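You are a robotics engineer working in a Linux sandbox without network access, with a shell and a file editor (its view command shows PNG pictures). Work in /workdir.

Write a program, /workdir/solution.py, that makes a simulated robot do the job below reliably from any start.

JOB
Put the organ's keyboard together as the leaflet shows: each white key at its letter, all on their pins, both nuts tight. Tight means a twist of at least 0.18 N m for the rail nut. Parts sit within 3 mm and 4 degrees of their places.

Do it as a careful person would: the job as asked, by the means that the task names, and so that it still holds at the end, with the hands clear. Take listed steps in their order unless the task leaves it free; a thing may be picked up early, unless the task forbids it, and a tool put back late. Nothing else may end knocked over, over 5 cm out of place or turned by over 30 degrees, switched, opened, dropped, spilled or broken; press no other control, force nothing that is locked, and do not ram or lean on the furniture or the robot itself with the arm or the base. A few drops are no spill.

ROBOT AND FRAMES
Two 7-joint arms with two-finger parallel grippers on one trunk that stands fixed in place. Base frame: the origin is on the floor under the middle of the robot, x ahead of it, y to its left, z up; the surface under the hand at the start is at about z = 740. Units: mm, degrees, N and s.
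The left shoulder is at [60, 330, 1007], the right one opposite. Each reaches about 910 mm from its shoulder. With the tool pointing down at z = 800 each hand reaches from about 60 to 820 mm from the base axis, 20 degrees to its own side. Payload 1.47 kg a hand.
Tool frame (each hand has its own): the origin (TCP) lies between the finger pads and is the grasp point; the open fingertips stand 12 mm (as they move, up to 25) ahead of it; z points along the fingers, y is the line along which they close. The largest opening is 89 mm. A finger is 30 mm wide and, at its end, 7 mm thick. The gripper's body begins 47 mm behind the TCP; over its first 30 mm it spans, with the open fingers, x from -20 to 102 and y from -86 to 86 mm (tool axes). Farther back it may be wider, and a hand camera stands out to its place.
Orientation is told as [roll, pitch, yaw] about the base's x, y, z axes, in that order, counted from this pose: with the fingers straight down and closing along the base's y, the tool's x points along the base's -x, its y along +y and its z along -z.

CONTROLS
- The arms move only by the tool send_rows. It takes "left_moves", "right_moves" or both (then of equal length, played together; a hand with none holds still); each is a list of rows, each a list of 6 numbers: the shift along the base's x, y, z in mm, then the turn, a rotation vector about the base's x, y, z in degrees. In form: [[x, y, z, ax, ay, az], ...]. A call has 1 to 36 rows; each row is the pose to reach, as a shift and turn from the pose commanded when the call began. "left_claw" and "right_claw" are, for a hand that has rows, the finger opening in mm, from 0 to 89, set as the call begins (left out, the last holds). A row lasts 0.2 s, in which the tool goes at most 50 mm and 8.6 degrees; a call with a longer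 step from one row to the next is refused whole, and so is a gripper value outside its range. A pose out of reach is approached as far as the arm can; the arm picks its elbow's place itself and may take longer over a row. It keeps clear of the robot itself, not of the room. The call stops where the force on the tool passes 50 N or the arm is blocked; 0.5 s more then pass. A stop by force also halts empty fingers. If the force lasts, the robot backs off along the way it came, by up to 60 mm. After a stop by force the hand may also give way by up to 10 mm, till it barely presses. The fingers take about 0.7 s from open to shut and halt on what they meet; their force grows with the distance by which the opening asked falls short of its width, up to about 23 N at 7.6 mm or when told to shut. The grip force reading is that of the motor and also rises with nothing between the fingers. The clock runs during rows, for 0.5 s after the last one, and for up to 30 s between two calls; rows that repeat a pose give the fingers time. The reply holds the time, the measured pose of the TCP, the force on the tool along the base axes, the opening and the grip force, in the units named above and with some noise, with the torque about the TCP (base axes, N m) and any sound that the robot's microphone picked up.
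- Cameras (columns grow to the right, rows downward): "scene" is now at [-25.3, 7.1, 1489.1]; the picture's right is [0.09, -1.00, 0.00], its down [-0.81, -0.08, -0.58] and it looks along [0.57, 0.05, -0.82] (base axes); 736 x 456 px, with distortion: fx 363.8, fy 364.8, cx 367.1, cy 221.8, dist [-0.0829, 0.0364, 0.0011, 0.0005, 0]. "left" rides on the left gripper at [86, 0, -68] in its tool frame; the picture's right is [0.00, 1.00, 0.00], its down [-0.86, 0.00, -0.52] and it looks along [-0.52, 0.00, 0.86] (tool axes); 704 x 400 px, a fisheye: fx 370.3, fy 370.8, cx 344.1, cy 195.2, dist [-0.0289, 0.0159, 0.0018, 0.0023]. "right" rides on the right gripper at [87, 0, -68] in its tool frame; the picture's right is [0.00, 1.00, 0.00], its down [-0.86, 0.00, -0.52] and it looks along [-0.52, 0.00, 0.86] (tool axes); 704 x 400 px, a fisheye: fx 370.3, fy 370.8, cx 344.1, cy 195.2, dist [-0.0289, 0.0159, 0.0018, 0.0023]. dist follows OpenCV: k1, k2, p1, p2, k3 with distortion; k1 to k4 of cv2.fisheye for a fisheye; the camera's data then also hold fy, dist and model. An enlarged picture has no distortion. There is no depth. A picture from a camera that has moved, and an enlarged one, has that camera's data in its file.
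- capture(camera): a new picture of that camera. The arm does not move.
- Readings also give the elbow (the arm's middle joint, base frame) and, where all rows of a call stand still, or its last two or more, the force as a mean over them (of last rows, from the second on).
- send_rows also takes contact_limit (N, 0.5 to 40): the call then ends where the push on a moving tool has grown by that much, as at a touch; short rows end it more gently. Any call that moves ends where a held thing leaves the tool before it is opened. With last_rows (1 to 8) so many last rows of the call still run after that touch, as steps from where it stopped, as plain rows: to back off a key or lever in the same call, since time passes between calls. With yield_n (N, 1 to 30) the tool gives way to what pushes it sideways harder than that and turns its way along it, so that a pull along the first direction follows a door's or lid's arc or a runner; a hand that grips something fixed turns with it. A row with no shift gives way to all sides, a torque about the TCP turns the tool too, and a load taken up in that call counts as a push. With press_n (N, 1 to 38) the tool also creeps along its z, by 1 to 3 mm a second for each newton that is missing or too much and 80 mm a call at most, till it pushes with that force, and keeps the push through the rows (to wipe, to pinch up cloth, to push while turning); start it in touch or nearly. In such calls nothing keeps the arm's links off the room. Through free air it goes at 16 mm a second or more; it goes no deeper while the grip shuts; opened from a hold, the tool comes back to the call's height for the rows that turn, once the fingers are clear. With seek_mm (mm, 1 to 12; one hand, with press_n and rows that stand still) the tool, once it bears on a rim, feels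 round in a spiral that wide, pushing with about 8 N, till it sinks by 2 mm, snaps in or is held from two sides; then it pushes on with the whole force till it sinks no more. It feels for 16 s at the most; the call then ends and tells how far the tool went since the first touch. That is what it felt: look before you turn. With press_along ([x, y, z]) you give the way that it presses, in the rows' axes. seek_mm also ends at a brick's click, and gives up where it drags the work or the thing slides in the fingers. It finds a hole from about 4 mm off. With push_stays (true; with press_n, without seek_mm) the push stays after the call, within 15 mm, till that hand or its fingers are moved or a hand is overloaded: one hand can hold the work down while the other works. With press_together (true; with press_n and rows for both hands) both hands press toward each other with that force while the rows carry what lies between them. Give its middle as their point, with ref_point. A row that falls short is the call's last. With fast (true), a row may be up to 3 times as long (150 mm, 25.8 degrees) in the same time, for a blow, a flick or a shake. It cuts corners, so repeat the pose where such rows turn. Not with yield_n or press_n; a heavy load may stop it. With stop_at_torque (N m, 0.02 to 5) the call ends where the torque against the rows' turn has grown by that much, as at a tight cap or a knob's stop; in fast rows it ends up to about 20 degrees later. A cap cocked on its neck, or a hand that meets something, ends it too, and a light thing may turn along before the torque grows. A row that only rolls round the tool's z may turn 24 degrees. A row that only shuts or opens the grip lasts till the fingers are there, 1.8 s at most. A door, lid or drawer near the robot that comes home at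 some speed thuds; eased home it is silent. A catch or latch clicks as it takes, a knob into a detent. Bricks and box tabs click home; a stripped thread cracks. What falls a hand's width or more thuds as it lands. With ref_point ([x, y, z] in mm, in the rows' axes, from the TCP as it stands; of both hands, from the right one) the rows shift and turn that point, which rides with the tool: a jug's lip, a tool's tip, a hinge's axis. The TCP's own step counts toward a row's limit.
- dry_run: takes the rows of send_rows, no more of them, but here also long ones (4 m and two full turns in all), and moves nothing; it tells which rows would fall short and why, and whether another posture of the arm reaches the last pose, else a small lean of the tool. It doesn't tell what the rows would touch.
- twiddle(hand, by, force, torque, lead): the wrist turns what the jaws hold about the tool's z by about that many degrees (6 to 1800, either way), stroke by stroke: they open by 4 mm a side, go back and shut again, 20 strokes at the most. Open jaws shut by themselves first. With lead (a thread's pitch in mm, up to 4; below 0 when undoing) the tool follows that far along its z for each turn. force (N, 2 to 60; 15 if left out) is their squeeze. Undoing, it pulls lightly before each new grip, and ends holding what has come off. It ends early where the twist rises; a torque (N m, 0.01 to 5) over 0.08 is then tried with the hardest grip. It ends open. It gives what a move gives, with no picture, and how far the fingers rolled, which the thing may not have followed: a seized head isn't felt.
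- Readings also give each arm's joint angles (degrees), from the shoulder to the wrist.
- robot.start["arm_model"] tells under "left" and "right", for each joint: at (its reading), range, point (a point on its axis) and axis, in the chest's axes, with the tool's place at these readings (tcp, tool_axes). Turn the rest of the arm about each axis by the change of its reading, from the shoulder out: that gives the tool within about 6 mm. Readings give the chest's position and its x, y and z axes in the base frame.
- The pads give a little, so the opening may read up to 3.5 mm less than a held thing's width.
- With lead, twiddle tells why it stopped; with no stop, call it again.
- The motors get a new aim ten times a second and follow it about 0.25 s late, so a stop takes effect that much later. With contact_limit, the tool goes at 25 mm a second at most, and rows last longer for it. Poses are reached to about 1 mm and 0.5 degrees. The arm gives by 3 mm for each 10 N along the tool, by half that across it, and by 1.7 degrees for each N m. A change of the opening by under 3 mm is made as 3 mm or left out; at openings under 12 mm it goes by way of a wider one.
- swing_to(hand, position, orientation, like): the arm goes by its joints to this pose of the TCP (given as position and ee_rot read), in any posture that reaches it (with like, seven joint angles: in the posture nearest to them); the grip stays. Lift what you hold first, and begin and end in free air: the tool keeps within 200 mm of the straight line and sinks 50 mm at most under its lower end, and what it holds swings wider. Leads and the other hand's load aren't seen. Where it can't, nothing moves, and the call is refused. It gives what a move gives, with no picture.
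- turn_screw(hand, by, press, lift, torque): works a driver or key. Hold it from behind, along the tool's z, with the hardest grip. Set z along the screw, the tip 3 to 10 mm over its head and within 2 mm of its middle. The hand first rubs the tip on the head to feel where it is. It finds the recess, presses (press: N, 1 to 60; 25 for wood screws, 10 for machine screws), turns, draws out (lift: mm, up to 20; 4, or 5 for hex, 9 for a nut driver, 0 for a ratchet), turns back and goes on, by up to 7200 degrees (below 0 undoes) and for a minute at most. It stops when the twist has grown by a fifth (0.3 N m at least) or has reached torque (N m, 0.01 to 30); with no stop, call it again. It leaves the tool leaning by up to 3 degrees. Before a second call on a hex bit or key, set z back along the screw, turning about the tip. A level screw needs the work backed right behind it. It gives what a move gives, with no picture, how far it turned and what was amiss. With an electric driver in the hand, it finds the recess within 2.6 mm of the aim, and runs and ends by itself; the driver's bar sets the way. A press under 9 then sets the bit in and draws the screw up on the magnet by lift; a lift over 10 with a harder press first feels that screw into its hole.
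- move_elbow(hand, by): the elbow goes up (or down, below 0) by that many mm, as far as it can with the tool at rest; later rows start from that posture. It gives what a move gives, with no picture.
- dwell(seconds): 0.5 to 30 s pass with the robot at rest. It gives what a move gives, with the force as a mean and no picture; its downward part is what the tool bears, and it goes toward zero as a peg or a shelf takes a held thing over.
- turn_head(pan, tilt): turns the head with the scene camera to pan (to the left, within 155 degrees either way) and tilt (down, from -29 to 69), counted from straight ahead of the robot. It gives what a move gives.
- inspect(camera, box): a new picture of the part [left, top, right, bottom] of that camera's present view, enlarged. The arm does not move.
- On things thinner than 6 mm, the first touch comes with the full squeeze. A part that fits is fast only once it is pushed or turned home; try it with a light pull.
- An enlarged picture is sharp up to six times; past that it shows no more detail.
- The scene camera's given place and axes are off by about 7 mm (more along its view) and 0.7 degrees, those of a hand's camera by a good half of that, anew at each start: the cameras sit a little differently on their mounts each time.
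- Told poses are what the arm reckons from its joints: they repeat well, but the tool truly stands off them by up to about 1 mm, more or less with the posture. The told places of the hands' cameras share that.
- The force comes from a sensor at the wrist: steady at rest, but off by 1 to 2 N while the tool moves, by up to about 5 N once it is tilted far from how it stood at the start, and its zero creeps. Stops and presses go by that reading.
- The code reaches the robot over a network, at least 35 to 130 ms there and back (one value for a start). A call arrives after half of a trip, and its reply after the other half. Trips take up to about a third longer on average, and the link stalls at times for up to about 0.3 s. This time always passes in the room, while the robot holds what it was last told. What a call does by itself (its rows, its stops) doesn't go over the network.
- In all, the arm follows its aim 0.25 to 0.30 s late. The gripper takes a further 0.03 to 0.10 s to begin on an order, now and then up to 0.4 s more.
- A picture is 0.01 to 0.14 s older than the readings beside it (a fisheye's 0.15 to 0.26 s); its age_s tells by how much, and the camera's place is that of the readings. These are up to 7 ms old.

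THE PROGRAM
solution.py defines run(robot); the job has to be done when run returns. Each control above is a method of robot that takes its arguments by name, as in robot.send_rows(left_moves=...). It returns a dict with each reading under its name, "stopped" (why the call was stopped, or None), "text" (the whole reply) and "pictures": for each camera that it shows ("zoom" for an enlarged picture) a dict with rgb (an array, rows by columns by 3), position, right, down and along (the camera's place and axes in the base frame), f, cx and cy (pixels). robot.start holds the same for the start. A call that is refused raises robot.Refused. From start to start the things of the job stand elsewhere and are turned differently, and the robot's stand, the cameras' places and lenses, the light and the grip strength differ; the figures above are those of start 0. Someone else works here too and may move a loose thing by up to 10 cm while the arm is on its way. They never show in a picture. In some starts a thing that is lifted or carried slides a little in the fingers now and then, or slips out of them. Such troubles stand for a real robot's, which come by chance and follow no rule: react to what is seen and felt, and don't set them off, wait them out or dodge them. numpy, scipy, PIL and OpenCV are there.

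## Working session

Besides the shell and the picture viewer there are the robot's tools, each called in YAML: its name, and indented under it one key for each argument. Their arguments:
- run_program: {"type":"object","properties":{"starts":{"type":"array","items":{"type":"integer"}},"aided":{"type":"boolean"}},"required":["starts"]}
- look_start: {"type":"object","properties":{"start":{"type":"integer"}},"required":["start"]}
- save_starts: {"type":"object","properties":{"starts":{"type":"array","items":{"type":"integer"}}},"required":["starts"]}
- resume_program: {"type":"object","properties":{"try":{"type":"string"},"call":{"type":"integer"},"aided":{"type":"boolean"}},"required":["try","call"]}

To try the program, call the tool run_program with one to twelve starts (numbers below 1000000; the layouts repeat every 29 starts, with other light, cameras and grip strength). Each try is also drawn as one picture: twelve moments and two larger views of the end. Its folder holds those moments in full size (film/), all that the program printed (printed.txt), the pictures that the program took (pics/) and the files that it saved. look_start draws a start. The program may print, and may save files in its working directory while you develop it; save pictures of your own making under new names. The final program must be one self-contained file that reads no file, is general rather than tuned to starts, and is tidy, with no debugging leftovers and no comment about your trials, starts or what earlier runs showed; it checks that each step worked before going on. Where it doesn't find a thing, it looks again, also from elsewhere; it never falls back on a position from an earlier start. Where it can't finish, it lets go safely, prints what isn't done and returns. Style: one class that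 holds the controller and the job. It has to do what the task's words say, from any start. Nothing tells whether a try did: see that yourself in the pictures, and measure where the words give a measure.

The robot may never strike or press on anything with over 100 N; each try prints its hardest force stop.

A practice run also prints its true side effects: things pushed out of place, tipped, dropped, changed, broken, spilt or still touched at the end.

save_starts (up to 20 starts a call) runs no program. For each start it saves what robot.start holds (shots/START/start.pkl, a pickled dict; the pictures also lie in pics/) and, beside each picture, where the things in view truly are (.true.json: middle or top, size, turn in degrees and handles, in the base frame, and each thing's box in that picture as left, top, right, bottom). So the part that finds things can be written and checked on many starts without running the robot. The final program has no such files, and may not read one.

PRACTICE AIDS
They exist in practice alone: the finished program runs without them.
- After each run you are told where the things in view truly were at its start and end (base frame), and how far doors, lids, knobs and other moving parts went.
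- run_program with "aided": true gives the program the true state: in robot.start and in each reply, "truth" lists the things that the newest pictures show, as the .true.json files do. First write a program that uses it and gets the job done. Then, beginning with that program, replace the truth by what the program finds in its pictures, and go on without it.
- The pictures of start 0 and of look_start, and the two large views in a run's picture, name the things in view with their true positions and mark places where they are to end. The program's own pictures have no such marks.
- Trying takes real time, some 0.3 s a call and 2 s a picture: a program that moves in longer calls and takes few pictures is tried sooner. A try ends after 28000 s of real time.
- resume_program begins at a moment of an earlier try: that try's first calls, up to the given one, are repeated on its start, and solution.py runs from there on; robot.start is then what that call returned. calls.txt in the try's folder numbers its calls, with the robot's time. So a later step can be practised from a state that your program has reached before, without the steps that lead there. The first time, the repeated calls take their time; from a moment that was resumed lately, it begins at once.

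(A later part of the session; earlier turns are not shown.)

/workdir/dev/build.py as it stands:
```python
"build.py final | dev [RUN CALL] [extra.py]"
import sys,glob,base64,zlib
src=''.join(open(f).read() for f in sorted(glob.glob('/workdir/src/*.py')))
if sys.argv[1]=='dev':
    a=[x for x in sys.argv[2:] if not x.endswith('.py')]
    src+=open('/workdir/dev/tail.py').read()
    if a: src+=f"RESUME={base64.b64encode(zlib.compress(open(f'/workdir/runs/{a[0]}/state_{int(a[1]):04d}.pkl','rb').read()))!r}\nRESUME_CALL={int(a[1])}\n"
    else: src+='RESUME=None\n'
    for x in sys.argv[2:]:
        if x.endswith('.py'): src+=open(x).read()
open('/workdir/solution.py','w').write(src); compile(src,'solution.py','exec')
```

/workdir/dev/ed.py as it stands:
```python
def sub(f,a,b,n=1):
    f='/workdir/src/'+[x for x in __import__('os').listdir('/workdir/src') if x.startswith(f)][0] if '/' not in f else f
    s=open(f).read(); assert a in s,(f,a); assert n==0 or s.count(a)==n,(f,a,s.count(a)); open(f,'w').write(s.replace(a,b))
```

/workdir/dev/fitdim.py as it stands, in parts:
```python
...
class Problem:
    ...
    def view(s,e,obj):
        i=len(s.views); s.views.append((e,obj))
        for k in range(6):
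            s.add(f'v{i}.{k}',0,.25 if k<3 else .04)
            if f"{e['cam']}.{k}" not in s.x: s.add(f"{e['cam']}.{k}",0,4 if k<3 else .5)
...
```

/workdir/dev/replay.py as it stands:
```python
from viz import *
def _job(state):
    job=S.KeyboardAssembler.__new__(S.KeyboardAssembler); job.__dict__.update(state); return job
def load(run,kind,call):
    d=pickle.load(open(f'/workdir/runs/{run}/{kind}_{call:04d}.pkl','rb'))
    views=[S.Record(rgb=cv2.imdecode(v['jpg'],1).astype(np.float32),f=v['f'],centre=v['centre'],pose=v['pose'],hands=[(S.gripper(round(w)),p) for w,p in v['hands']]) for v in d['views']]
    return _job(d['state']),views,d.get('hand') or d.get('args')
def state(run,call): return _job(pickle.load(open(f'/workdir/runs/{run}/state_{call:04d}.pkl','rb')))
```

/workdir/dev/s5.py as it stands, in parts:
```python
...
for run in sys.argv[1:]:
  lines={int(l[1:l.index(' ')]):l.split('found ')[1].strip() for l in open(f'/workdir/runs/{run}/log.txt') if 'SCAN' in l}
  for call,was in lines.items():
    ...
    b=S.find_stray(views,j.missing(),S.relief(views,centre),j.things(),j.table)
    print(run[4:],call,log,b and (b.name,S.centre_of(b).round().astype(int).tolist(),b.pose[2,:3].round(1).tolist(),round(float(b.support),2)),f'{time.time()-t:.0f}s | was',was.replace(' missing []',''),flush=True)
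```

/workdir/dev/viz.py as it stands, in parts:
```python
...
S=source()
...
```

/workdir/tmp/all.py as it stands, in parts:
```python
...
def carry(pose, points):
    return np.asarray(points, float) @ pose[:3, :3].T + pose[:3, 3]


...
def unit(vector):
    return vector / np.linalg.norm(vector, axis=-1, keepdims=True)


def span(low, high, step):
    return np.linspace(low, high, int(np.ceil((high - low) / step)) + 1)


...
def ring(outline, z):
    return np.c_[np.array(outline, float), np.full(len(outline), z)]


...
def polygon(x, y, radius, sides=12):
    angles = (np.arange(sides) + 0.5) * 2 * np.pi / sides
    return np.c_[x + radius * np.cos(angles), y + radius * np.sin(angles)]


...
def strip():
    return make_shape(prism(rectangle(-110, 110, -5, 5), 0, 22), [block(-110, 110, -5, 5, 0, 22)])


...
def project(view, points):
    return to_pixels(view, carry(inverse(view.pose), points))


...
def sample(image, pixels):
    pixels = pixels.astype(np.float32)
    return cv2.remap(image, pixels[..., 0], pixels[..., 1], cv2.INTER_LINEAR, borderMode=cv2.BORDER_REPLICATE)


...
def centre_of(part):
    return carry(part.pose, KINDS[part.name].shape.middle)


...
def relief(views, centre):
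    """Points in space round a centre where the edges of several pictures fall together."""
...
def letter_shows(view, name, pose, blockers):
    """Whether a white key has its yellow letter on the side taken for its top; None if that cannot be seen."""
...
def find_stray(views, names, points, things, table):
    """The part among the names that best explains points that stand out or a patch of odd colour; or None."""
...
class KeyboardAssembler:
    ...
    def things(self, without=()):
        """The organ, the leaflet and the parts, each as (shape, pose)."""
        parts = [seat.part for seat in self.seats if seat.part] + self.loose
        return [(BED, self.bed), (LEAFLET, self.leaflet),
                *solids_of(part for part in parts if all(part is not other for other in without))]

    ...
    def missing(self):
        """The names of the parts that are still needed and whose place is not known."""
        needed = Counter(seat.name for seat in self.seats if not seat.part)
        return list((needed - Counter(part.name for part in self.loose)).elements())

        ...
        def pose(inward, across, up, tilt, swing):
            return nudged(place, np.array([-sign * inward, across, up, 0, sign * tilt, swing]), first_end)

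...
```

```bash
cd /workdir/dev; cp -r ../src ../tmp/src_032; python3 - <<'E'
from ed import sub
sub('d_s','''def plainest(name, pose):''','''def collar_shows(view, pose):
    """Whether the face taken for a nut's plain top shows the ring of the collar, which belongs below."""
    rings = carry(pose, [ring(polygon(0, 0, radius, 36), 16) for radius in span(5.5, 9.5, 1)])
    light = np.log(sample(view.rgb, project(view, rings)).mean(2) + 8)
    faces_camera = unit(view.pose[:3, 3] - pose[:3, 3]) @ pose[:3, 2] > 0.7
    return faces_camera and np.median(abs(np.diff(light, 2, axis=0)).max(0)) > 0.1


def plainest(name, pose):''')
sub('d_s','''it sinks into things or floats, lies askew, or shows no letter."""''','''it sinks into things or floats, lies askew, or shows the wrong face."""''')
sub('d_s','''    shows = [letter_shows(view, name, pose, blockers) for view in views]
''','''    if name == 'nut':
        return doubt + 0.3 * np.mean([collar_shows(view, pose) for view in views])
    shows = [letter_shows(view, name, pose, blockers) for view in views]
''')
sub('d_s','''        if found.support > max(best.support if best else 0, 0.53 if name == 'nut' else 0.48):
''','''        easily_mistaken = name == 'nut' and np.hypot(*(known - centre_of(found))[:, :2].T).min() < 25
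        if found.support > max(best.support if best else 0, 0.53 if easily_mistaken else 0.48):
''')
E
python3 build.py dev; cat viz.py | head -20; nproc; grep -l "SCAN.*nut" ../runs/0[23]*/log.txt
```

```text
import sys,pickle,glob,time; sys.path[:0]=['/workdir','/workdir/dev']
import numpy as np, cv2
from mont import mont
np.set_printoptions(precision=2,suppress=True,linewidth=200)
def source(*parts):
    import types
    m=types.ModuleType('S'); exec(compile(''.join(open(f).read() for f in sorted(glob.glob('/workdir/src/*.py'))),'/workdir/tmp/all.py','exec'),m.__dict__)
    open('/workdir/tmp/all.py','w').write(''.join(open(f).read() for f in sorted(glob.glob('/workdir/src/*.py'))))
    return m
S=source()
def bgr(view,gamma=.75): return np.ascontiguousarray((255*(np.clip(view.rgb,0,255)/255)**gamma).astype(np.uint8)[...,::-1])
def draw(im,view,shape,pose,blockers=(),col=(0,255,0),k=1,r=1):
    P,_=S.visible_edges(view,shape,pose,list(blockers))
    for u in S.project(view,S.carry(pose,P)): cv2.circle(im,tuple(np.rint((u+.5)*k-.5).astype(int).tolist()),r,col,-1) if r else im.__setitem__((int(u[1]*k+.5),int(u[0]*k+.5)),col)
def survey(run):
    import cam
    d=pickle.load(open(f'/workdir/runs/{run}/survey.pkl','rb')); w=d['wide']
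    f=w['f']*.93; U,V=np.meshgrid(np.arange(736),np.arange(454))
    uv=cam.proj_c(w,np.stack([(U-367.5)/f,(V-226.5)/f,np.ones_like(U)],-1)).astype(np.float32)
    whole=dict(w,rgb=cv2.remap(w['rgb'],uv[...,0],uv[...,1],cv2.INTER_CUBIC),f=f,cx=367.5,cy=226.5)
2
../runs/022_start17/log.txt
../runs/022_start8/log.txt
../runs/022_start9/log.txt
../runs/025_start0/log.txt
../runs/026_start16/log.txt
../runs/026_start17/log.txt
../runs/026_start3/log.txt
../runs/026_start4/log.txt
../runs/027_start10/log.txt
../runs/027_start6/log.txt
../runs/028_start34/log.txt
../runs/029_start40/log.txt
../runs/029_start47/log.txt
../runs/031_start44/log.txt
../runs/032_start48/log.txt
```

```bash
cd /workdir/dev; cat > s8.py <<'E'
from replay import *
import re
old=S.fit_anyhow
def fa(*a):
    r=old(*a); log.append(round(float(r.support),2)); return r
S.fit_anyhow=fa
for run in sys.argv[1:]:
  lines={int(l[1:l.index(' ')]):l.split('found ')[1].strip() for l in open(f'/workdir/runs/{run}/log.txt') if 'SCAN' in l and 'nut' in l}
  for call,was in lines.items():
    if 1000<call<1270: continue
    try: j,views,(centre,)=load(run,'scan',call)
    except Exception as e: print(run,call,'noload'); continue
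    log=[]; t=time.time()
    if 'nut' not in j.missing(): continue
    b=S.find_stray(views,['nut'],S.relief(views,centre),j.things(),j.table)
    print(run[:3],run[9:],call,log,b and (S.centre_of(b).round().astype(int).tolist(),b.pose[2,:3].round(1).tolist(),round(float(b.support),2)),f'{time.time()-t:.0f}s | was',was.replace(' missing []',''),flush=True)
E
export OMP_NUM_THREADS=1 OPENBLAS_NUM_THREADS=1
(timeout 550 python3 s8.py 032_start48 031_start44 029_start47 029_start40 028_start34 > ../tmp/s8a.txt 2>&1 &
timeout 550 python3 s8.py 027_start6 027_start10 026_start4 026_start3 026_start17 026_start16 025_start0 > ../tmp/s8b.txt 2>&1 ; wait); cat ../tmp/s8a.txt ../tmp/s8b.txt
```

```text
032 48 707 [0.6, -0.09, 0.61] ([774, -420, 749], [0.0, -0.2, -1.0], 0.61) 31s | was nut[774, -420, 748]0.65
032 48 736 [0.56, 0.56, 0.13] ([725, -62, 803], [-0.0, -0.0, -1.0], 0.56) 31s | was nut[725, -62, 803]up[-0. -0. -1.]0.56
032 48 760 [0.5, 0.0, 0.0, 0.51] ([461, -116, 752], [1.0, -0.0, 0.0], 0.51) 26s | was missing ['nut']
032 48 779 [0.0, 0.33, 0.05, 0.31, 0.34, 0.18, 0.3] None 64s | was missing ['nut']
032 48 787 [0.31, 0.04, 0.0, 0.0, -0.2, 0.12, 0.19] None 52s | was missing ['nut']
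032 48 798 [0.71, 0.39, -0.19, 0.32, 0.31] ([462, -121, 753], [1.0, -0.0, 0.0], 0.71) 44s | was nut[462, -121, 753]up[ 1. -0.  0.]0.71
032 48 822 [0.83] ([461, 120, 748], [0.0, 0.0, 1.0], 0.83) 13s | was nut[461, 120, 748]0.83
031 44 664 [0.78] ([386, -76, 748], [0.0, 0.0, 1.0], 0.78) 13s | was nut[386, -76, 748]0.78
029 47 453 [0.79] ([677, -233, 748], [0.0, 0.0, 1.0], 0.79) 13s | was nut[677, -233, 748]0.79
029 40 567 [0.73] ([698, -522, 754], [1.0, 0.0, -0.0], 0.73) 12s | was nut[698, -522, 754]up[ 1.  0. -0.]0.73
029 40 585 [0.76] ([774, -211, 747], [0.0, 0.0, -1.0], 0.76) 13s | was nut[774, -211, 747]up[ 0.  0. -1.]0.76
029 40 609 [0.57, 0.0, 0.0, 0.61] ([458, -120, 753], [1.0, 0.0, 0.0], 0.61) 23s | was nut[458, -120, 753]up[1. 0. 0.]0.61
029 40 635 [0.87] ([460, -119, 748], [0.0, 0.0, 1.0], 0.87) 13s | was nut[460, -119, 748]0.87
029 40 761 [0.85] ([462, -119, 748], [0.0, 0.0, 1.0], 0.85) 14s | was nut[462, -119, 748]0.85
028 34 518 [0.82] ([651, -213, 748], [0.0, 0.0, 1.0], 0.82) 13s | was nut[651, -213, 748]0.82
027 6 752 [0.68, 0.29, 0.28, 0.35, 0.0] ([614, 204, 749], [0.0, 0.0, -1.0], 0.68) 42s | was nut[614, 204, 749]up[ 0.  0. -1.]0.69
027 6 877 [0.8] ([439, 119, 748], [0.0, 0.0, 1.0], 0.8) 14s | was nut[439, 119, 748]0.80
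027 6 898 [0.41, 0.37, 0.32, 0.84] ([702, -139, 791], [0.7, -0.0, 0.7], 0.84) 43s | was missing ['nut']
027 6 917 [0.3, 0.44, 0.78] ([702, -139, 791], [0.7, 0.0, 0.7], 0.78) 31s | was missing ['nut']
027 6 925 [0.46, 0.45, -0.01, 0.35, 0.09, 0.25, 0.41] None 67s | was missing ['nut']
027 6 933 [0.41, 0.07, 0.42, 0.29, 0.0, 0.29, 0.42] None 64s | was missing ['nut']
027 6 952 [0.39, 0.45, 0.13, 0.17, 0.31, 0.34, 0.43] None 70s | was missing ['nut']
027 10 894 [0.33, 0.34, 0.27, 0.39, 0.31, 0.12] None 60s | was missing ['nut']
027 10 913 [0.0, 0.38, -0.44, 0.0, 0.3] None 27s | was nut[836, 54, 816]up[ 1. -0. -0.]0.56
027 10 923 [0.13] None 11s | was missing ['nut']
027 10 934 [0.35, 0.01, 0.0, 0.0, 0.38, 0.21, 0.36, 0.15, 0.12] None 61s | was missing ['nut']
027 10 942 [0.0, 0.0, 0.0, 0.0, 0.0] None 6s | was missing ['nut']
027 10 950 [0.0, 0.25, 0.41, 0.17, 0.0, 0.43, 0.42, 0.22] None 51s | was missing ['nut']
```

```bash
cd /workdir; python3 dev/build.py dev
```

```text
(no output)
```

run_program:
  starts: [58,59,60,61,62,63,64,65,66,67,68,69]

```text
start 58: the program ran to its end; ended at 1470 s after 708 calls; force stops 0; side effects: none; picture: runs/033_start58/film.png
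truly, at the start (base frame, mm): white organ key middle [570.0, -332.0, 749.0], turned -99.0 degrees; black organ key middle [610.0, 332.0, 754.0], turned -88.0 degrees; white organ key middle [526.0, 284.0, 749.0], turned -81.0 degrees; black organ key middle [632.0, 181.0, 754.0], turned -91.0 degrees; white organ key middle [549.0, 133.0, 749.0], turned 99.0 degrees; white organ key middle [605.0, -539.0, 749.0], turned 150.0 degrees; black organ key middle [627.0, -282.0, 754.0], turned -87.0 degrees; white organ key middle [668.0, 375.0, 749.0], turned -96.0 degrees; black organ key middle [615.0, -385.0, 754.0], turned -88.0 degrees; white organ key middle [582.0, -425.0, 749.0], turned -87.0 degrees; black organ key middle [813.0, -255.0, 754.0], turned 127.0 degrees; white organ key middle [593.0, 224.0, 749.0], turned 94.0 degrees; wide organ key middle [593.0, -229.0, 749.0], turned 98.0 degrees; front strip middle [380.0, -37.0, 751.0], turned -117.0 degrees; hold-down rail middle [505.0, 438.0, 746.0], turned 4.0 degrees; rail nut middle [829.0, -398.0, 748.0], turned -107.0 degrees
truly, at the end (base frame, mm): white organ key middle [666.0, 32.0, 771.0], turned -90.0 degrees; black organ key middle [690.0, 22.0, 776.0], turned -90.0 degrees; white organ key middle [666.0, 8.0, 771.0], turned -90.0 degrees; black organ key middle [691.0, -74.0, 776.0], turned -90.0 degrees; white organ key middle [665.0, -15.0, 771.0], turned -90.0 degrees; white organ key middle [666.0, -38.0, 771.0], turned -90.0 degrees; black organ key middle [691.0, -5.0, 776.0], turned -90.0 degrees; white organ key middle [666.0, -62.0, 771.0], turned -90.0 degrees; black organ key middle [691.0, -47.0, 776.0], turned -90.0 degrees; white organ key middle [666.0, -86.0, 771.0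], turned -90.0 degrees; black organ key middle [691.0, -101.0, 776.0], turned -90.0 degrees; white organ key middle [666.0, -109.0, 771.0], turned -90.0 degrees; wide organ key middle [666.0, -132.0, 771.0], turned -90.0 degrees; front strip middle [571.0, -51.0, 763.0], turned -90.0 degrees; hold-down rail middle [724.0, -49.0, 788.0], turned 90.0 degrees; rail nut middle [724.0, -162.0, 802.0], turned -110.0 degrees

start 59: the program ran to its end; ended at 1437 s after 701 calls; force stops 0; side effects: none; picture: runs/033_start59/film.png
truly, at the start (base frame, mm): white organ key middle [495.0, -237.0, 749.0], turned -91.0 degrees; black organ key middle [571.0, 468.0, 754.0], turned -101.0 degrees; white organ key middle [576.0, 387.0, 749.0], turned -90.0 degrees; black organ key middle [680.0, 246.0, 754.0], turned -65.0 degrees; white organ key middle [484.0, 227.0, 749.0], turned -81.0 degrees; white organ key middle [790.0, -335.0, 749.0], turned -85.0 degrees; black organ key middle [556.0, -183.0, 754.0], turned -88.0 degrees; white organ key middle [609.0, 588.0, 749.0], turned -71.0 degrees; black organ key middle [626.0, -311.0, 754.0], turned -74.0 degrees; white organ key middle [460.0, -316.0, 749.0], turned -100.0 degrees; black organ key middle [709.0, -203.0, 754.0], turned 10.0 degrees; white organ key middle [567.0, 339.0, 749.0], turned -89.0 degrees; wide organ key middle [571.0, -141.0, 749.0], turned -89.0 degrees; front strip middle [446.0, 144.0, 751.0], turned 172.0 degrees; hold-down rail middle [788.0, 376.0, 746.0], turned -99.0 degrees; rail nut middle [921.0, -260.0, 748.0], turned -76.0 degrees
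truly, at the end (base frame, mm): white organ key middle [666.0, 132.0, 771.0], turned -90.0 degrees; black organ key middle [691.0, 94.0, 776.0], turned -90.0 degrees; white organ key middle [666.0, 108.0, 771.0], turned -90.0 degrees; black organ key middle [691.0, 122.0, 776.0], turned -90.0 degrees; white organ key middle [666.0, 85.0, 771.0], turned -90.0 degrees; white organ key middle [666.0, 62.0, 771.0], turned -90.0 degrees; black organ key middle [691.0, 53.0, 776.0], turned -90.0 degrees; white organ key middle [666.0, 38.0, 771.0], turned -90.0 degrees; black organ key middle [690.0, 26.0, 776.0], turned -90.0 degrees; white organ key middle [665.0, 14.0, 771.0], turned -90.0 degrees; black organ key middle [691.0, 0.0, 776.0], turned -90.0 degrees; white organ key middle [666.0, -9.0, 771.0], turned -90.0 degrees; wide organ key middle [665.0, -32.0, 771.0], turned -90.0 degrees; front strip middle [571.0, 49.0, 763.0], turned 90.0 degrees; hold-down rail middle [724.0, 49.0, 788.0], turned 90.0 degrees; rail nut middle [724.0, -62.0, 802.0], turned -49.0 degrees

start 60: the program ran to its end; ended at 1388 s after 686 calls; force stops 0; side effects: none; picture: runs/033_start60/film.png
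truly, at the start (base frame, mm): white organ key middle [612.0, -191.0, 749.0], turned -88.0 degrees; black organ key middle [620.0, 518.0, 754.0], turned -107.0 degrees; white organ key middle [537.0, 439.0, 749.0], turned -95.0 degrees; black organ key middle [627.0, 339.0, 754.0], turned 81.0 degrees; white organ key middle [591.0, 265.0, 749.0], turned 109.0 degrees; white organ key middle [675.0, -348.0, 749.0], turned -108.0 degrees; black organ key middle [520.0, -142.0, 754.0], turned -101.0 degrees; white organ key middle [502.0, 610.0, 749.0], turned -20.0 degrees; black organ key middle [574.0, -235.0, 754.0], turned -92.0 degrees; white organ key middle [583.0, -282.0, 749.0], turned -92.0 degrees; black organ key middle [756.0, -120.0, 754.0], turned 159.0 degrees; white organ key middle [579.0, 390.0, 749.0], turned -90.0 degrees; wide organ key middle [627.0, -76.0, 749.0], turned 75.0 degrees; front strip middle [396.0, 126.0, 751.0], turned -124.0 degrees; hold-down rail middle [726.0, 416.0, 746.0], turned 84.0 degrees; rail nut middle [859.0, -297.0, 748.0], turned 107.0 degrees
truly, at the end (base frame, mm): white organ key middle [665.0, 182.0, 771.0], turned -90.0 degrees; black organ key middle [691.0, 144.0, 776.0], turned -90.0 degrees; white organ key middle [666.0, 158.0, 771.0], turned -90.0 degrees; black organ key middle [691.0, 76.0, 776.0], turned -90.0 degrees; white organ key middle [665.0, 135.0, 771.0], turned -90.0 degrees; white organ key middle [666.0, 111.0, 771.0], turned -90.0 degrees; black organ key middle [691.0, 173.0, 776.0], turned -90.0 degrees; white organ key middle [666.0, 88.0, 771.0], turned -90.0 degrees; black organ key middle [691.0, 103.0, 776.0], turned -90.0 degrees; white organ key middle [666.0, 64.0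, 771.0], turned -90.0 degrees; black organ key middle [691.0, 49.0, 776.0], turned -90.0 degrees; white organ key middle [666.0, 41.0, 771.0], turned -90.0 degrees; wide organ key middle [665.0, 18.0, 771.0], turned -90.0 degrees; front strip middle [571.0, 100.0, 763.0], turned -90.0 degrees; hold-down rail middle [724.0, 100.0, 788.0], turned 90.0 degrees; rail nut middle [724.0, 212.0, 802.0], turned 171.0 degrees

start 61: the program ran to its end; ended at 1717 s after 794 calls; force stops 0; side effects: none; picture: runs/033_start61/film.png
truly, at the start (base frame, mm): white organ key middle [592.0, -230.0, 749.0], turned -91.0 degrees; black organ key middle [662.0, 443.0, 754.0], turned -107.0 degrees; white organ key middle [531.0, 388.0, 749.0], turned -92.0 degrees; black organ key middle [707.0, 236.0, 754.0], turned -81.0 degrees; white organ key middle [483.0, 191.0, 749.0], turned -69.0 degrees; white organ key middle [534.0, -417.0, 749.0], turned -1.0 degrees; black organ key middle [656.0, -183.0, 754.0], turned -84.0 degrees; white organ key middle [553.0, 556.0, 749.0], turned 58.0 degrees; black organ key middle [506.0, -290.0, 754.0], turned 78.0 degrees; white organ key middle [696.0, -333.0, 749.0], turned -84.0 degrees; black organ key middle [771.0, -162.0, 754.0], turned 161.0 degrees; white organ key middle [551.0, 329.0, 749.0], turned -92.0 degrees; wide organ key middle [615.0, -136.0, 749.0], turned -90.0 degrees; front strip middle [412.0, 80.0, 751.0], turned -177.0 degrees; hold-down rail middle [801.0, 243.0, 746.0], turned -94.0 degrees; rail nut middle [871.0, -231.0, 748.0], turned 102.0 degrees
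truly, at the end (base frame, mm): white organ key middle [665.0, 132.0, 771.0], turned -90.0 degrees; black organ key middle [690.0, 94.0, 776.0], turned -90.0 degrees; white organ key middle [665.0, 108.0, 771.0], turned -90.0 degrees; black organ key middle [691.0, 123.0, 776.0], turned -90.0 degrees; white organ key middle [666.0, 85.0, 771.0], turned -90.0 degrees; white organ key middle [666.0, 62.0, 771.0], turned -90.0 degrees; black organ key middle [690.0, 53.0, 776.0], turned -90.0 degrees; white organ key middle [666.0, 38.0, 771.0], turned -90.0 degrees; black organ key middle [690.0, 26.0, 776.0], turned -90.0 degrees; white organ key middle [666.0, 15.0, 771.0], turned -90.0 degrees; black organ key middle [691.0, 0.0, 776.0], turned -90.0 degrees; white organ key middle [666.0, -9.0, 771.0], turned -90.0 degrees; wide organ key middle [666.0, -32.0, 771.0], turned -90.0 degrees; front strip middle [571.0, 50.0, 763.0], turned -90.0 degrees; hold-down rail middle [725.0, 49.0, 788.0], turned -90.0 degrees; rail nut middle [724.0, -62.0, 802.0], turned 157.0 degrees

start 62: the program ran to its end; ended at 670 s after 372 calls; force stops 0; side effects: keys white is still touched; picture: runs/033_start62/film.png
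truly, at the start (base frame, mm): white organ key middle [595.0, -332.0, 749.0], turned -91.0 degrees; black organ key middle [574.0, 393.0, 754.0], turned 10.0 degrees; white organ key middle [545.0, 295.0, 749.0], turned -83.0 degrees; black organ key middle [706.0, 199.0, 754.0], turned -108.0 degrees; white organ key middle [586.0, 137.0, 749.0], turned -94.0 degrees; white organ key middle [596.0, -545.0, 749.0], turned 103.0 degrees; black organ key middle [637.0, -263.0, 754.0], turned -60.0 degrees; white organ key middle [769.0, 433.0, 749.0], turned -20.0 degrees; black organ key middle [585.0, -377.0, 754.0], turned -80.0 degrees; white organ key middle [626.0, -452.0, 749.0], turned -86.0 degrees; black organ key middle [788.0, -301.0, 754.0], turned 150.0 degrees; white organ key middle [544.0, 234.0, 749.0], turned 84.0 degrees; wide organ key middle [444.0, -152.0, 749.0], turned 121.0 degrees; front strip middle [453.0, 69.0, 751.0], turned -94.0 degrees; hold-down rail middle [797.0, 142.0, 746.0], turned -87.0 degrees; rail nut middle [870.0, -304.0, 748.0], turned -48.0 degrees
truly, at the end (base frame, mm): white organ key middle [666.0, 33.0, 771.0], turned -90.0 degrees; black organ key middle [574.0, 393.0, 754.0], turned 10.0 degrees; white organ key middle [666.0, 9.0, 771.0], turned -90.0 degrees; black organ key middle [706.0, 199.0, 754.0], turned -108.0 degrees; white organ key middle [666.0, -15.0, 771.0], turned -90.0 degrees; white organ key middle [666.0, -38.0, 771.0], turned -90.0 degrees; black organ key middle [637.0, -263.0, 754.0], turned -60.0 degrees; white organ key middle [666.0, -62.0, 771.0], turned -90.0 degrees; black organ key middle [585.0, -377.0, 754.0], turned -80.0 degrees; white organ key middle [665.0, -85.0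, 771.0], turned -90.0 degrees; black organ key middle [788.0, -301.0, 754.0], turned 150.0 degrees; white organ key middle [666.0, -108.0, 771.0], turned -90.0 degrees; wide organ key middle [637.0, -124.0, 803.0], turned 99.0 degrees; front strip middle [453.0, 69.0, 751.0], turned -94.0 degrees; hold-down rail middle [797.0, 142.0, 746.0], turned -87.0 degrees; rail nut middle [870.0, -304.0, 748.0], turned -48.0 degrees

start 63: the program ran to its end; ended at 1398 s after 671 calls; force stops 0; side effects: none; picture: runs/033_start63/film.png
truly, at the start (base frame, mm): white organ key middle [560.0, -232.0, 749.0], turned -86.0 degrees; black organ key middle [581.0, 460.0, 754.0], turned -95.0 degrees; white organ key middle [605.0, 391.0, 749.0], turned -86.0 degrees; black organ key middle [584.0, 278.0, 754.0], turned -71.0 degrees; white organ key middle [568.0, 221.0, 749.0], turned -87.0 degrees; white organ key middle [608.0, -443.0, 749.0], turned -178.0 degrees; black organ key middle [536.0, -130.0, 754.0], turned -90.0 degrees; white organ key middle [556.0, 524.0, 749.0], turned -92.0 degrees; black organ key middle [524.0, -276.0, 754.0], turned -85.0 degrees; white organ key middle [633.0, -319.0, 749.0], turned -90.0 degrees; black organ key middle [655.0, -182.0, 754.0], turned -97.0 degrees; white organ key middle [579.0, 345.0, 749.0], turned -90.0 degrees; wide organ key middle [415.0, -63.0, 749.0], turned -92.0 degrees; front strip middle [406.0, 94.0, 751.0], turned 95.0 degrees; hold-down rail middle [754.0, 332.0, 746.0], turned -77.0 degrees; rail nut middle [739.0, -259.0, 748.0], turned -101.0 degrees
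truly, at the end (base frame, mm): white organ key middle [665.0, 133.0, 771.0], turned -90.0 degrees; black organ key middle [691.0, 122.0, 776.0], turned -90.0 degrees; white organ key middle [666.0, 109.0, 771.0], turned -90.0 degrees; black organ key middle [691.0, 53.0, 776.0], turned -90.0 degrees; white organ key middle [666.0, 85.0, 771.0], turned -90.0 degrees; white organ key middle [666.0, 62.0, 771.0], turned -90.0 degrees; black organ key middle [691.0, 95.0, 776.0], turned -90.0 degrees; white organ key middle [666.0, 38.0, 771.0], turned -90.0 degrees; black organ key middle [691.0, -1.0, 776.0], turned -90.0 degrees; white organ key middle [666.0, 15.0, 771.0], turned -90.0 degrees; black organ key middle [691.0, 27.0, 776.0], turned -90.0 degrees; white organ key middle [665.0, -9.0, 771.0], turned -90.0 degrees; wide organ key middle [666.0, -32.0, 771.0], turned -90.0 degrees; front strip middle [571.0, 50.0, 763.0], turned 90.0 degrees; hold-down rail middle [724.0, 50.0, 788.0], turned -90.0 degrees; rail nut middle [724.0, 162.0, 802.0], turned 144.0 degrees

start 64: the program ran to its end; ended at 1322 s after 658 calls; force stops 0; side effects: none; picture: runs/033_start64/film.png
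truly, at the start (base frame, mm): white organ key middle [589.0, -330.0, 749.0], turned -88.0 degrees; black organ key middle [595.0, 368.0, 754.0], turned -119.0 degrees; white organ key middle [529.0, 288.0, 749.0], turned -83.0 degrees; black organ key middle [592.0, 182.0, 754.0], turned -89.0 degrees; white organ key middle [576.0, 125.0, 749.0], turned 104.0 degrees; white organ key middle [682.0, -546.0, 749.0], turned -82.0 degrees; black organ key middle [580.0, -290.0, 754.0], turned -90.0 degrees; white organ key middle [554.0, 486.0, 749.0], turned -97.0 degrees; black organ key middle [497.0, -375.0, 754.0], turned 91.0 degrees; white organ key middle [602.0, -412.0, 749.0], turned -88.0 degrees; black organ key middle [735.0, -296.0, 754.0], turned 34.0 degrees; white organ key middle [572.0, 224.0, 749.0], turned -89.0 degrees; wide organ key middle [536.0, -238.0, 749.0], turned -90.0 degrees; front strip middle [441.0, -142.0, 751.0], turned -30.0 degrees; hold-down rail middle [784.0, 324.0, 746.0], turned -100.0 degrees; rail nut middle [830.0, -340.0, 748.0], turned 87.0 degrees
truly, at the end (base frame, mm): white organ key middle [666.0, 32.0, 771.0], turned -90.0 degrees; black organ key middle [690.0, 23.0, 776.0], turned -90.0 degrees; white organ key middle [666.0, 9.0, 771.0], turned -90.0 degrees; black organ key middle [690.0, -73.0, 776.0], turned -90.0 degrees; white organ key middle [666.0, -15.0, 771.0], turned -90.0 degrees; white organ key middle [665.0, -38.0, 771.0], turned -90.0 degrees; black organ key middle [691.0, -6.0, 776.0], turned -90.0 degrees; white organ key middle [666.0, -62.0, 771.0], turned -90.0 degrees; black organ key middle [690.0, -100.0, 776.0], turned -90.0 degrees; white organ key middle [666.0, -85.0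, 771.0], turned -90.0 degrees; black organ key middle [690.0, -46.0, 776.0], turned -90.0 degrees; white organ key middle [665.0, -109.0, 771.0], turned -90.0 degrees; wide organ key middle [666.0, -132.0, 771.0], turned -90.0 degrees; front strip middle [571.0, -50.0, 763.0], turned -90.0 degrees; hold-down rail middle [724.0, -50.0, 788.0], turned 90.0 degrees; rail nut middle [724.0, -162.0, 802.0], turned 70.0 degrees

start 65: the program ran to its end; ended at 1435 s after 689 calls; force stops 0; side effects: none; picture: runs/033_start65/film.png
truly, at the start (base frame, mm): white organ key middle [595.0, -132.0, 749.0], turned -91.0 degrees; black organ key middle [573.0, 581.0, 754.0], turned -180.0 degrees; white organ key middle [596.0, 488.0, 749.0], turned -88.0 degrees; black organ key middle [606.0, 384.0, 754.0], turned -91.0 degrees; white organ key middle [588.0, 335.0, 749.0], turned -80.0 degrees; white organ key middle [430.0, -308.0, 749.0], turned 104.0 degrees; black organ key middle [625.0, -89.0, 754.0], turned -87.0 degrees; white organ key middle [396.0, 550.0, 749.0], turned -61.0 degrees; black organ key middle [569.0, -185.0, 754.0], turned -86.0 degrees; white organ key middle [571.0, -227.0, 749.0], turned -94.0 degrees; black organ key middle [747.0, -86.0, 754.0], turned 166.0 degrees; white organ key middle [565.0, 441.0, 749.0], turned -86.0 degrees; wide organ key middle [579.0, -35.0, 749.0], turned -85.0 degrees; front strip middle [377.0, 90.0, 751.0], turned -33.0 degrees; hold-down rail middle [407.0, 318.0, 746.0], turned -73.0 degrees; rail nut middle [711.0, -189.0, 748.0], turned -164.0 degrees
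truly, at the end (base frame, mm): white organ key middle [666.0, 232.0, 771.0], turned -90.0 degrees; black organ key middle [691.0, 195.0, 776.0], turned -90.0 degrees; white organ key middle [666.0, 208.0, 771.0], turned -90.0 degrees; black organ key middle [690.0, 223.0, 776.0], turned -90.0 degrees; white organ key middle [665.0, 185.0, 771.0], turned -90.0 degrees; white organ key middle [666.0, 162.0, 771.0], turned -90.0 degrees; black organ key middle [691.0, 153.0, 776.0], turned -90.0 degrees; white organ key middle [666.0, 138.0, 771.0], turned -90.0 degrees; black organ key middle [690.0, 126.0, 776.0], turned -90.0 degrees; white organ key middle [666.0, 114.0, 771.0], turned -90.0 degrees; black organ key middle [691.0, 99.0, 776.0], turned -90.0 degrees; white organ key middle [666.0, 91.0, 771.0], turned -90.0 degrees; wide organ key middle [666.0, 67.0, 771.0], turned -90.0 degrees; front strip middle [571.0, 149.0, 763.0], turned -90.0 degrees; hold-down rail middle [724.0, 149.0, 788.0], turned -90.0 degrees; rail nut middle [724.0, 262.0, 802.0], turned 84.0 degrees

start 66: the program ran to its end; ended at 1371 s after 671 calls; force stops 0; side effects: none; picture: runs/033_start66/film.png
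truly, at the start (base frame, mm): white organ key middle [580.0, -132.0, 749.0], turned -89.0 degrees; black organ key middle [445.0, 507.0, 754.0], turned 42.0 degrees; white organ key middle [599.0, 499.0, 749.0], turned -80.0 degrees; black organ key middle [594.0, 369.0, 754.0], turned -88.0 degrees; white organ key middle [526.0, 300.0, 749.0], turned -74.0 degrees; white organ key middle [591.0, -319.0, 749.0], turned -76.0 degrees; black organ key middle [608.0, -75.0, 754.0], turned -89.0 degrees; white organ key middle [542.0, 682.0, 749.0], turned 99.0 degrees; black organ key middle [540.0, -177.0, 754.0], turned -87.0 degrees; white organ key middle [523.0, -236.0, 749.0], turned 93.0 degrees; black organ key middle [748.0, -131.0, 754.0], turned 76.0 degrees; white organ key middle [593.0, 434.0, 749.0], turned -84.0 degrees; wide organ key middle [575.0, -13.0, 749.0], turned -106.0 degrees; front strip middle [415.0, 198.0, 751.0], turned 157.0 degrees; hold-down rail middle [806.0, 437.0, 746.0], turned -39.0 degrees; rail nut middle [753.0, -185.0, 748.0], turned -76.0 degrees
truly, at the end (base frame, mm): white organ key middle [665.0, 232.0, 771.0], turned -90.0 degrees; black organ key middle [691.0, 223.0, 776.0], turned -90.0 degrees; white organ key middle [666.0, 208.0, 771.0], turned -90.0 degrees; black organ key middle [691.0, 195.0, 776.0], turned -90.0 degrees; white organ key middle [666.0, 185.0, 771.0], turned -90.0 degrees; white organ key middle [666.0, 162.0, 771.0], turned -90.0 degrees; black organ key middle [691.0, 153.0, 776.0], turned -90.0 degrees; white organ key middle [665.0, 138.0, 771.0], turned -90.0 degrees; black organ key middle [690.0, 126.0, 776.0], turned -90.0 degrees; white organ key middle [666.0, 114.0,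 771.0], turned -90.0 degrees; black organ key middle [690.0, 99.0, 776.0], turned -90.0 degrees; white organ key middle [666.0, 91.0, 771.0], turned -90.0 degrees; wide organ key middle [665.0, 68.0, 771.0], turned -90.0 degrees; front strip middle [571.0, 149.0, 763.0], turned 90.0 degrees; hold-down rail middle [724.0, 150.0, 788.0], turned -90.0 degrees; rail nut middle [724.0, 38.0, 802.0], turned -21.0 degrees

start 67: the program ran to its end; ended at 1612 s after 774 calls; force stops 0; side effects: none; picture: runs/033_start67/film.png
truly, at the start (base frame, mm): white organ key middle [548.0, -174.0, 749.0], turned 89.0 degrees; black organ key middle [620.0, 515.0, 754.0], turned -125.0 degrees; white organ key middle [583.0, 438.0, 749.0], turned 91.0 degrees; black organ key middle [597.0, 335.0, 754.0], turned -86.0 degrees; white organ key middle [639.0, 288.0, 749.0], turned -84.0 degrees; white organ key middle [719.0, -431.0, 749.0], turned 145.0 degrees; black organ key middle [713.0, -159.0, 754.0], turned -60.0 degrees; white organ key middle [444.0, 556.0, 749.0], turned -105.0 degrees; black organ key middle [731.0, -219.0, 754.0], turned -86.0 degrees; white organ key middle [609.0, -277.0, 749.0], turned -83.0 degrees; black organ key middle [865.0, -110.0, 754.0], turned -17.0 degrees; white organ key middle [596.0, 385.0, 749.0], turned -91.0 degrees; wide organ key middle [550.0, -64.0, 749.0], turned 73.0 degrees; front strip middle [439.0, 88.0, 751.0], turned -62.0 degrees; hold-down rail middle [766.0, 448.0, 746.0], turned -62.0 degrees; rail nut middle [835.0, -231.0, 748.0], turned 41.0 degrees
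truly, at the end (base frame, mm): white organ key middle [666.0, 182.0, 771.0], turned -90.0 degrees; black organ key middle [691.0, 172.0, 776.0], turned -90.0 degrees; white organ key middle [666.0, 158.0, 771.0], turned -90.0 degrees; black organ key middle [690.0, 145.0, 776.0], turned -90.0 degrees; white organ key middle [666.0, 135.0, 771.0], turned -90.0 degrees; white organ key middle [666.0, 112.0, 771.0], turned -90.0 degrees; black organ key middle [689.0, 103.0, 776.0], turned -90.0 degrees; white organ key middle [666.0, 88.0, 771.0], turned -90.0 degrees; black organ key middle [691.0, 76.0, 776.0], turned -90.0 degrees; white organ key middle [666.0, 65.0, 771.0], turned -90.0 degrees; black organ key middle [690.0, 50.0, 776.0], turned -90.0 degrees; white organ key middle [666.0, 41.0, 771.0], turned -90.0 degrees; wide organ key middle [665.0, 18.0, 771.0], turned -90.0 degrees; front strip middle [572.0, 99.0, 763.0], turned -90.0 degrees; hold-down rail middle [725.0, 99.0, 788.0], turned -90.0 degrees; rail nut middle [724.0, -12.0, 802.0], turned 40.0 degrees

start 68: the program ran to its end; ended at 1445 s after 706 calls; force stops 0; side effects: none; picture: runs/033_start68/film.png
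truly, at the start (base frame, mm): white organ key middle [582.0, -127.0, 749.0], turned -92.0 degrees; black organ key middle [705.0, 538.0, 754.0], turned -98.0 degrees; white organ key middle [569.0, 482.0, 749.0], turned -92.0 degrees; black organ key middle [649.0, 367.0, 754.0], turned -72.0 degrees; white organ key middle [505.0, 283.0, 749.0], turned -45.0 degrees; white organ key middle [449.0, -307.0, 749.0], turned -175.0 degrees; black organ key middle [620.0, -86.0, 754.0], turned -88.0 degrees; white organ key middle [528.0, 618.0, 749.0], turned 56.0 degrees; black organ key middle [597.0, -177.0, 754.0], turned -95.0 degrees; white organ key middle [661.0, -301.0, 749.0], turned 145.0 degrees; black organ key middle [777.0, -103.0, 754.0], turned 115.0 degrees; white organ key middle [537.0, 431.0, 749.0], turned -96.0 degrees; wide organ key middle [539.0, -39.0, 749.0], turned -83.0 degrees; front strip middle [441.0, 68.0, 751.0], turned 28.0 degrees; hold-down rail middle [804.0, 365.0, 746.0], turned -88.0 degrees; rail nut middle [899.0, -199.0, 748.0], turned 148.0 degrees
truly, at the end (base frame, mm): white organ key middle [666.0, 232.0, 771.0], turned -90.0 degrees; black organ key middle [691.0, 194.0, 776.0], turned -90.0 degrees; white organ key middle [666.0, 208.0, 771.0], turned -90.0 degrees; black organ key middle [690.0, 223.0, 776.0], turned -90.0 degrees; white organ key middle [666.0, 185.0, 771.0], turned -90.0 degrees; white organ key middle [666.0, 162.0, 771.0], turned -90.0 degrees; black organ key middle [691.0, 153.0, 776.0], turned -90.0 degrees; white organ key middle [666.0, 138.0, 771.0], turned -90.0 degrees; black organ key middle [690.0, 126.0, 776.0], turned -90.0 degrees; white organ key middle [665.0, 115.0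, 771.0], turned -90.0 degrees; black organ key middle [690.0, 99.0, 776.0], turned -90.0 degrees; white organ key middle [666.0, 91.0, 771.0], turned -90.0 degrees; wide organ key middle [666.0, 67.0, 771.0], turned -90.0 degrees; front strip middle [572.0, 149.0, 763.0], turned 90.0 degrees; hold-down rail middle [725.0, 150.0, 788.0], turned -90.0 degrees; rail nut middle [724.0, 38.0, 802.0], turned -110.0 degrees

start 69: the program ran to its end; ended at 1366 s after 668 calls; force stops 0; side effects: none; picture: runs/033_start69/film.png
truly, at the start (base frame, mm): white organ key middle [621.0, -288.0, 749.0], turned -93.0 degrees; black organ key middle [625.0, 415.0, 754.0], turned -60.0 degrees; white organ key middle [599.0, 343.0, 749.0], turned -89.0 degrees; black organ key middle [635.0, 229.0, 754.0], turned -96.0 degrees; white organ key middle [584.0, 170.0, 749.0], turned 102.0 degrees; white organ key middle [603.0, -508.0, 749.0], turned -57.0 degrees; black organ key middle [615.0, -242.0, 754.0], turned 95.0 degrees; white organ key middle [425.0, 500.0, 749.0], turned -33.0 degrees; black organ key middle [624.0, -329.0, 754.0], turned -88.0 degrees; white organ key middle [591.0, -370.0, 749.0], turned -91.0 degrees; black organ key middle [789.0, -224.0, 754.0], turned 55.0 degrees; white organ key middle [558.0, 286.0, 749.0], turned -81.0 degrees; wide organ key middle [562.0, -189.0, 749.0], turned -90.0 degrees; front strip middle [417.0, -43.0, 751.0], turned 60.0 degrees; hold-down rail middle [734.0, 299.0, 746.0], turned -85.0 degrees; rail nut middle [867.0, -306.0, 748.0], turned -161.0 degrees
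truly, at the end (base frame, mm): white organ key middle [665.0, 82.0, 771.0], turned -90.0 degrees; black organ key middle [691.0, 72.0, 776.0], turned -90.0 degrees; white organ key middle [666.0, 59.0, 771.0], turned -90.0 degrees; black organ key middle [691.0, 45.0, 776.0], turned -90.0 degrees; white organ key middle [666.0, 35.0, 771.0], turned -90.0 degrees; white organ key middle [666.0, 12.0, 771.0], turned -90.0 degrees; black organ key middle [690.0, -24.0, 776.0], turned -90.0 degrees; white organ key middle [665.0, -12.0, 771.0], turned -90.0 degrees; black organ key middle [691.0, 4.0, 776.0], turned -90.0 degrees; white organ key middle [666.0, -36.0, 771.0], turned -90.0 degrees; black organ key middle [691.0, -50.0, 776.0], turned -90.0 degrees; white organ key middle [666.0, -59.0, 771.0], turned -90.0 degrees; wide organ key middle [666.0, -82.0, 771.0], turned -90.0 degrees; front strip middle [571.0, 0.0, 763.0], turned 90.0 degrees; hold-down rail middle [725.0, 1.0, 788.0], turned -90.0 degrees; rail nut middle [724.0, -112.0, 802.0], turned -170.0 degrees
```

```bash
cd /workdir; cat runs/033_start62/printed.txt | tail; tail -n 75 runs/033_start62/log.txt | cut -c1-260
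```

```text
   fit 0290 ?:0.72 ?:0.70 ?:0.72 ?:0.72 ?:0.72
[293 t=560 real=842] feel: left 1.2 F [-0.5, 0.2, -0.5] stop False
[295 t=563 real=845] put_down: PUT wide C[460, -120, 749]0.00
   fit 0297 wide C:0.76
[302 t=574 real=860] measure_held: [-0.2  0.7 -0.4  0.   0.2  0.1]
[302 t=574 real=860] pick_up: wide C right side 0 hold -80 pitch 0 open 32 twist -33 direct True dw -0.0 [30, 10, -2, 132, 1, 38, -33]
   fit 0302 ?:0.64 ?:0.63 ?:0.64 ?:0.68 ?:0.66
[304 t=579 real=870] measure_held: [ 0.1  0.2  3.3  0.  -0.5  0.1]
[304 t=579 real=870] bed_in: [ 1.6  0.7  0.4 -0.3 -0.1 -0. ]
   fit 0304 ?:0.41 ?:0.47 ?:0.71 ?:0.71 ?:0.71 bed:0.51
[306 t=582 real=875] settle: [-0.1 -0.   0.1 -0.1 -0.   0.2]
[308 t=585 real=879] feel: left 17.3 F [-0.5, 0.2, 0.3] stop False
[310 t=588 real=883] feel: left 13.8 F [-0.6, 0.0, 0.8] stop False
[312 t=590 real=887] feel: left 13.8 F [-0.4, 0.6, 0.3] stop False
[313 t=590 real=889] measure_held: [ 0.4  0.  -3.9  0.   2.4  0. ]
   fit 0313 ?:0.42 ?:0.68 ?:0.68 ?:0.68 ?:0.68
[316 t=594 real=897] measure_held: [-0.  0. -0. -0.  0.  0.]
[316 t=594 real=897] bed_in: [ 0.8 -0.5  0.9 -0.1 -0.3 -0.1]
   fit 0316 ?:0.68 ?:0.67 ?:0.69 ?:0.51 ?:0.68 bed:0.79
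[318 t=598 real=901] settle: [ 0.1  0.2 -0.8  0.1 -0.2 -0.7]
[320 t=600 real=905] feel: left 16.3 F [-0.4, 0.3, -0.1] stop False
[322 t=604 real=910] feel: left 7.2 F [-0.4, 0.4, 0.2] stop False
[324 t=606 real=913] feel: left 7.2 F [-0.4, 0.5, -0.3] stop False
[325 t=606 real=915] measure_held: [ 0.6  0.  -8.3  0.   5.3  0. ]
   fit 0325 ?:0.18 ?:0.65 ?:0.56 ?:0.68 ?:0.68
[328 t=610 real=923] measure_held: [ 0.  -0.  -0.2  0.   0.1 -0. ]
[328 t=610 real=923] bed_in: [ 0.8 -0.8  0.2 -0.  -0.2 -0.1]
   fit 0328 ?:0.73 ?:0.72 ?:0.73 ?:0.73 ?:0.73 bed:0.71
[333 t=617 real=932] settle: [-0.8  0.  -0.2 -0.8  0.5  0.5]
[335 t=620 real=936] feel: left 14.8 F [-0.7, 0.5, -0.1] stop False
[337 t=623 real=940] feel: left 5.1 F [-0.6, 0.1, 0.2] stop False
[339 t=626 real=942] feel: left 5.1 F [-0.4, 0.3, 0.0] stop False
[340 t=626 real=947] measure_held: [-0.3  0.  -9.8  0.1  5.8 -0. ]
   fit 0340 ?:0.13 ?:0.59 ?:0.52 ?:0.54 ?:0.73
[343 t=630 real=954] measure_held: [ 0.  -0.   0.1  0.1 -0.  -0. ]
[343 t=630 real=954] bed_in: [ 0.8 -0.6  0.4 -0.  -0.3  0. ]
   fit 0343 ?:0.74 ?:0.72 ?:0.74 ?:0.74 ?:0.74 bed:0.62
[344 t=632 real=956] settle: [ 0.2 -0.3 -1.   0.2  0.2 -0.3]
[346 t=635 real=959] feel: left 11.8 F [-0.4, 0.6, 0.1] stop False
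[347 t=637 real=961] feel: left 3.7 F [-0.8, -0.4, 3.4] stop False
[349 t=639 real=964] feel: left 1.6 F [-0.3, 0.3, 0.1] stop False
[350 t=640 real=965] feel: left 1.8 F [-1.3, 1.4, 2.4] stop False
[351 t=640 real=969] measure_held: [ -1.5   0.1 -10.6   0.1   6.5   0. ]
   fit 0351 ?:0.17 ?:0.64 ?:0.28 ?:0.74 ?:0.74
[354 t=645 real=976] measure_held: [ 0.  -0.   0.1  0.1 -0.  -0. ]
key wide C: the wide C part has slid too far in the fingers
--- key wide C (call 354)
   fit 0354 ?:0.72 ?:0.71 ?:0.72 ?:0.72 ?:0.72
key wide C: the right hand did not arrive: it fell short
--- key wide C (call 356)
key wide C: the right hand did not arrive: it fell short
--- key wide C (call 358)
key wide C: the right hand did not arrive: it fell short
--- key wide C (call 359)
key wide C: the right hand did not arrive: it fell short
--- key wide C (call 361)
key wide C: the right hand did not arrive: it fell short
--- key wide C (call 362)
key wide C: the right hand did not arrive: it fell short
--- key wide C (call 363)
key wide C: the right hand did not arrive: it fell short
--- key wide C (call 364)
key wide C: the right hand did not arrive: it fell short
--- key wide C (call 365)
key wide C: the right hand did not arrive: it fell short
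--- key wide C (call 366)
key wide C: the right hand did not arrive: it fell short
--- key wide C (call 367)
key wide C: the right hand did not arrive: it fell short
--- key wide C (call 368)
key wide C: the right hand did not arrive: it fell short
--- key wide C (call 369)
key wide C: the right hand did not arrive: it fell short
Giving up: the key wide C could not be fitted. Not done: key wide C, black key 1, black key 2, black key 3, black key 4, black key 5, front strip, hold-down rail, left nut, right nut.
END 372 real=1014
```

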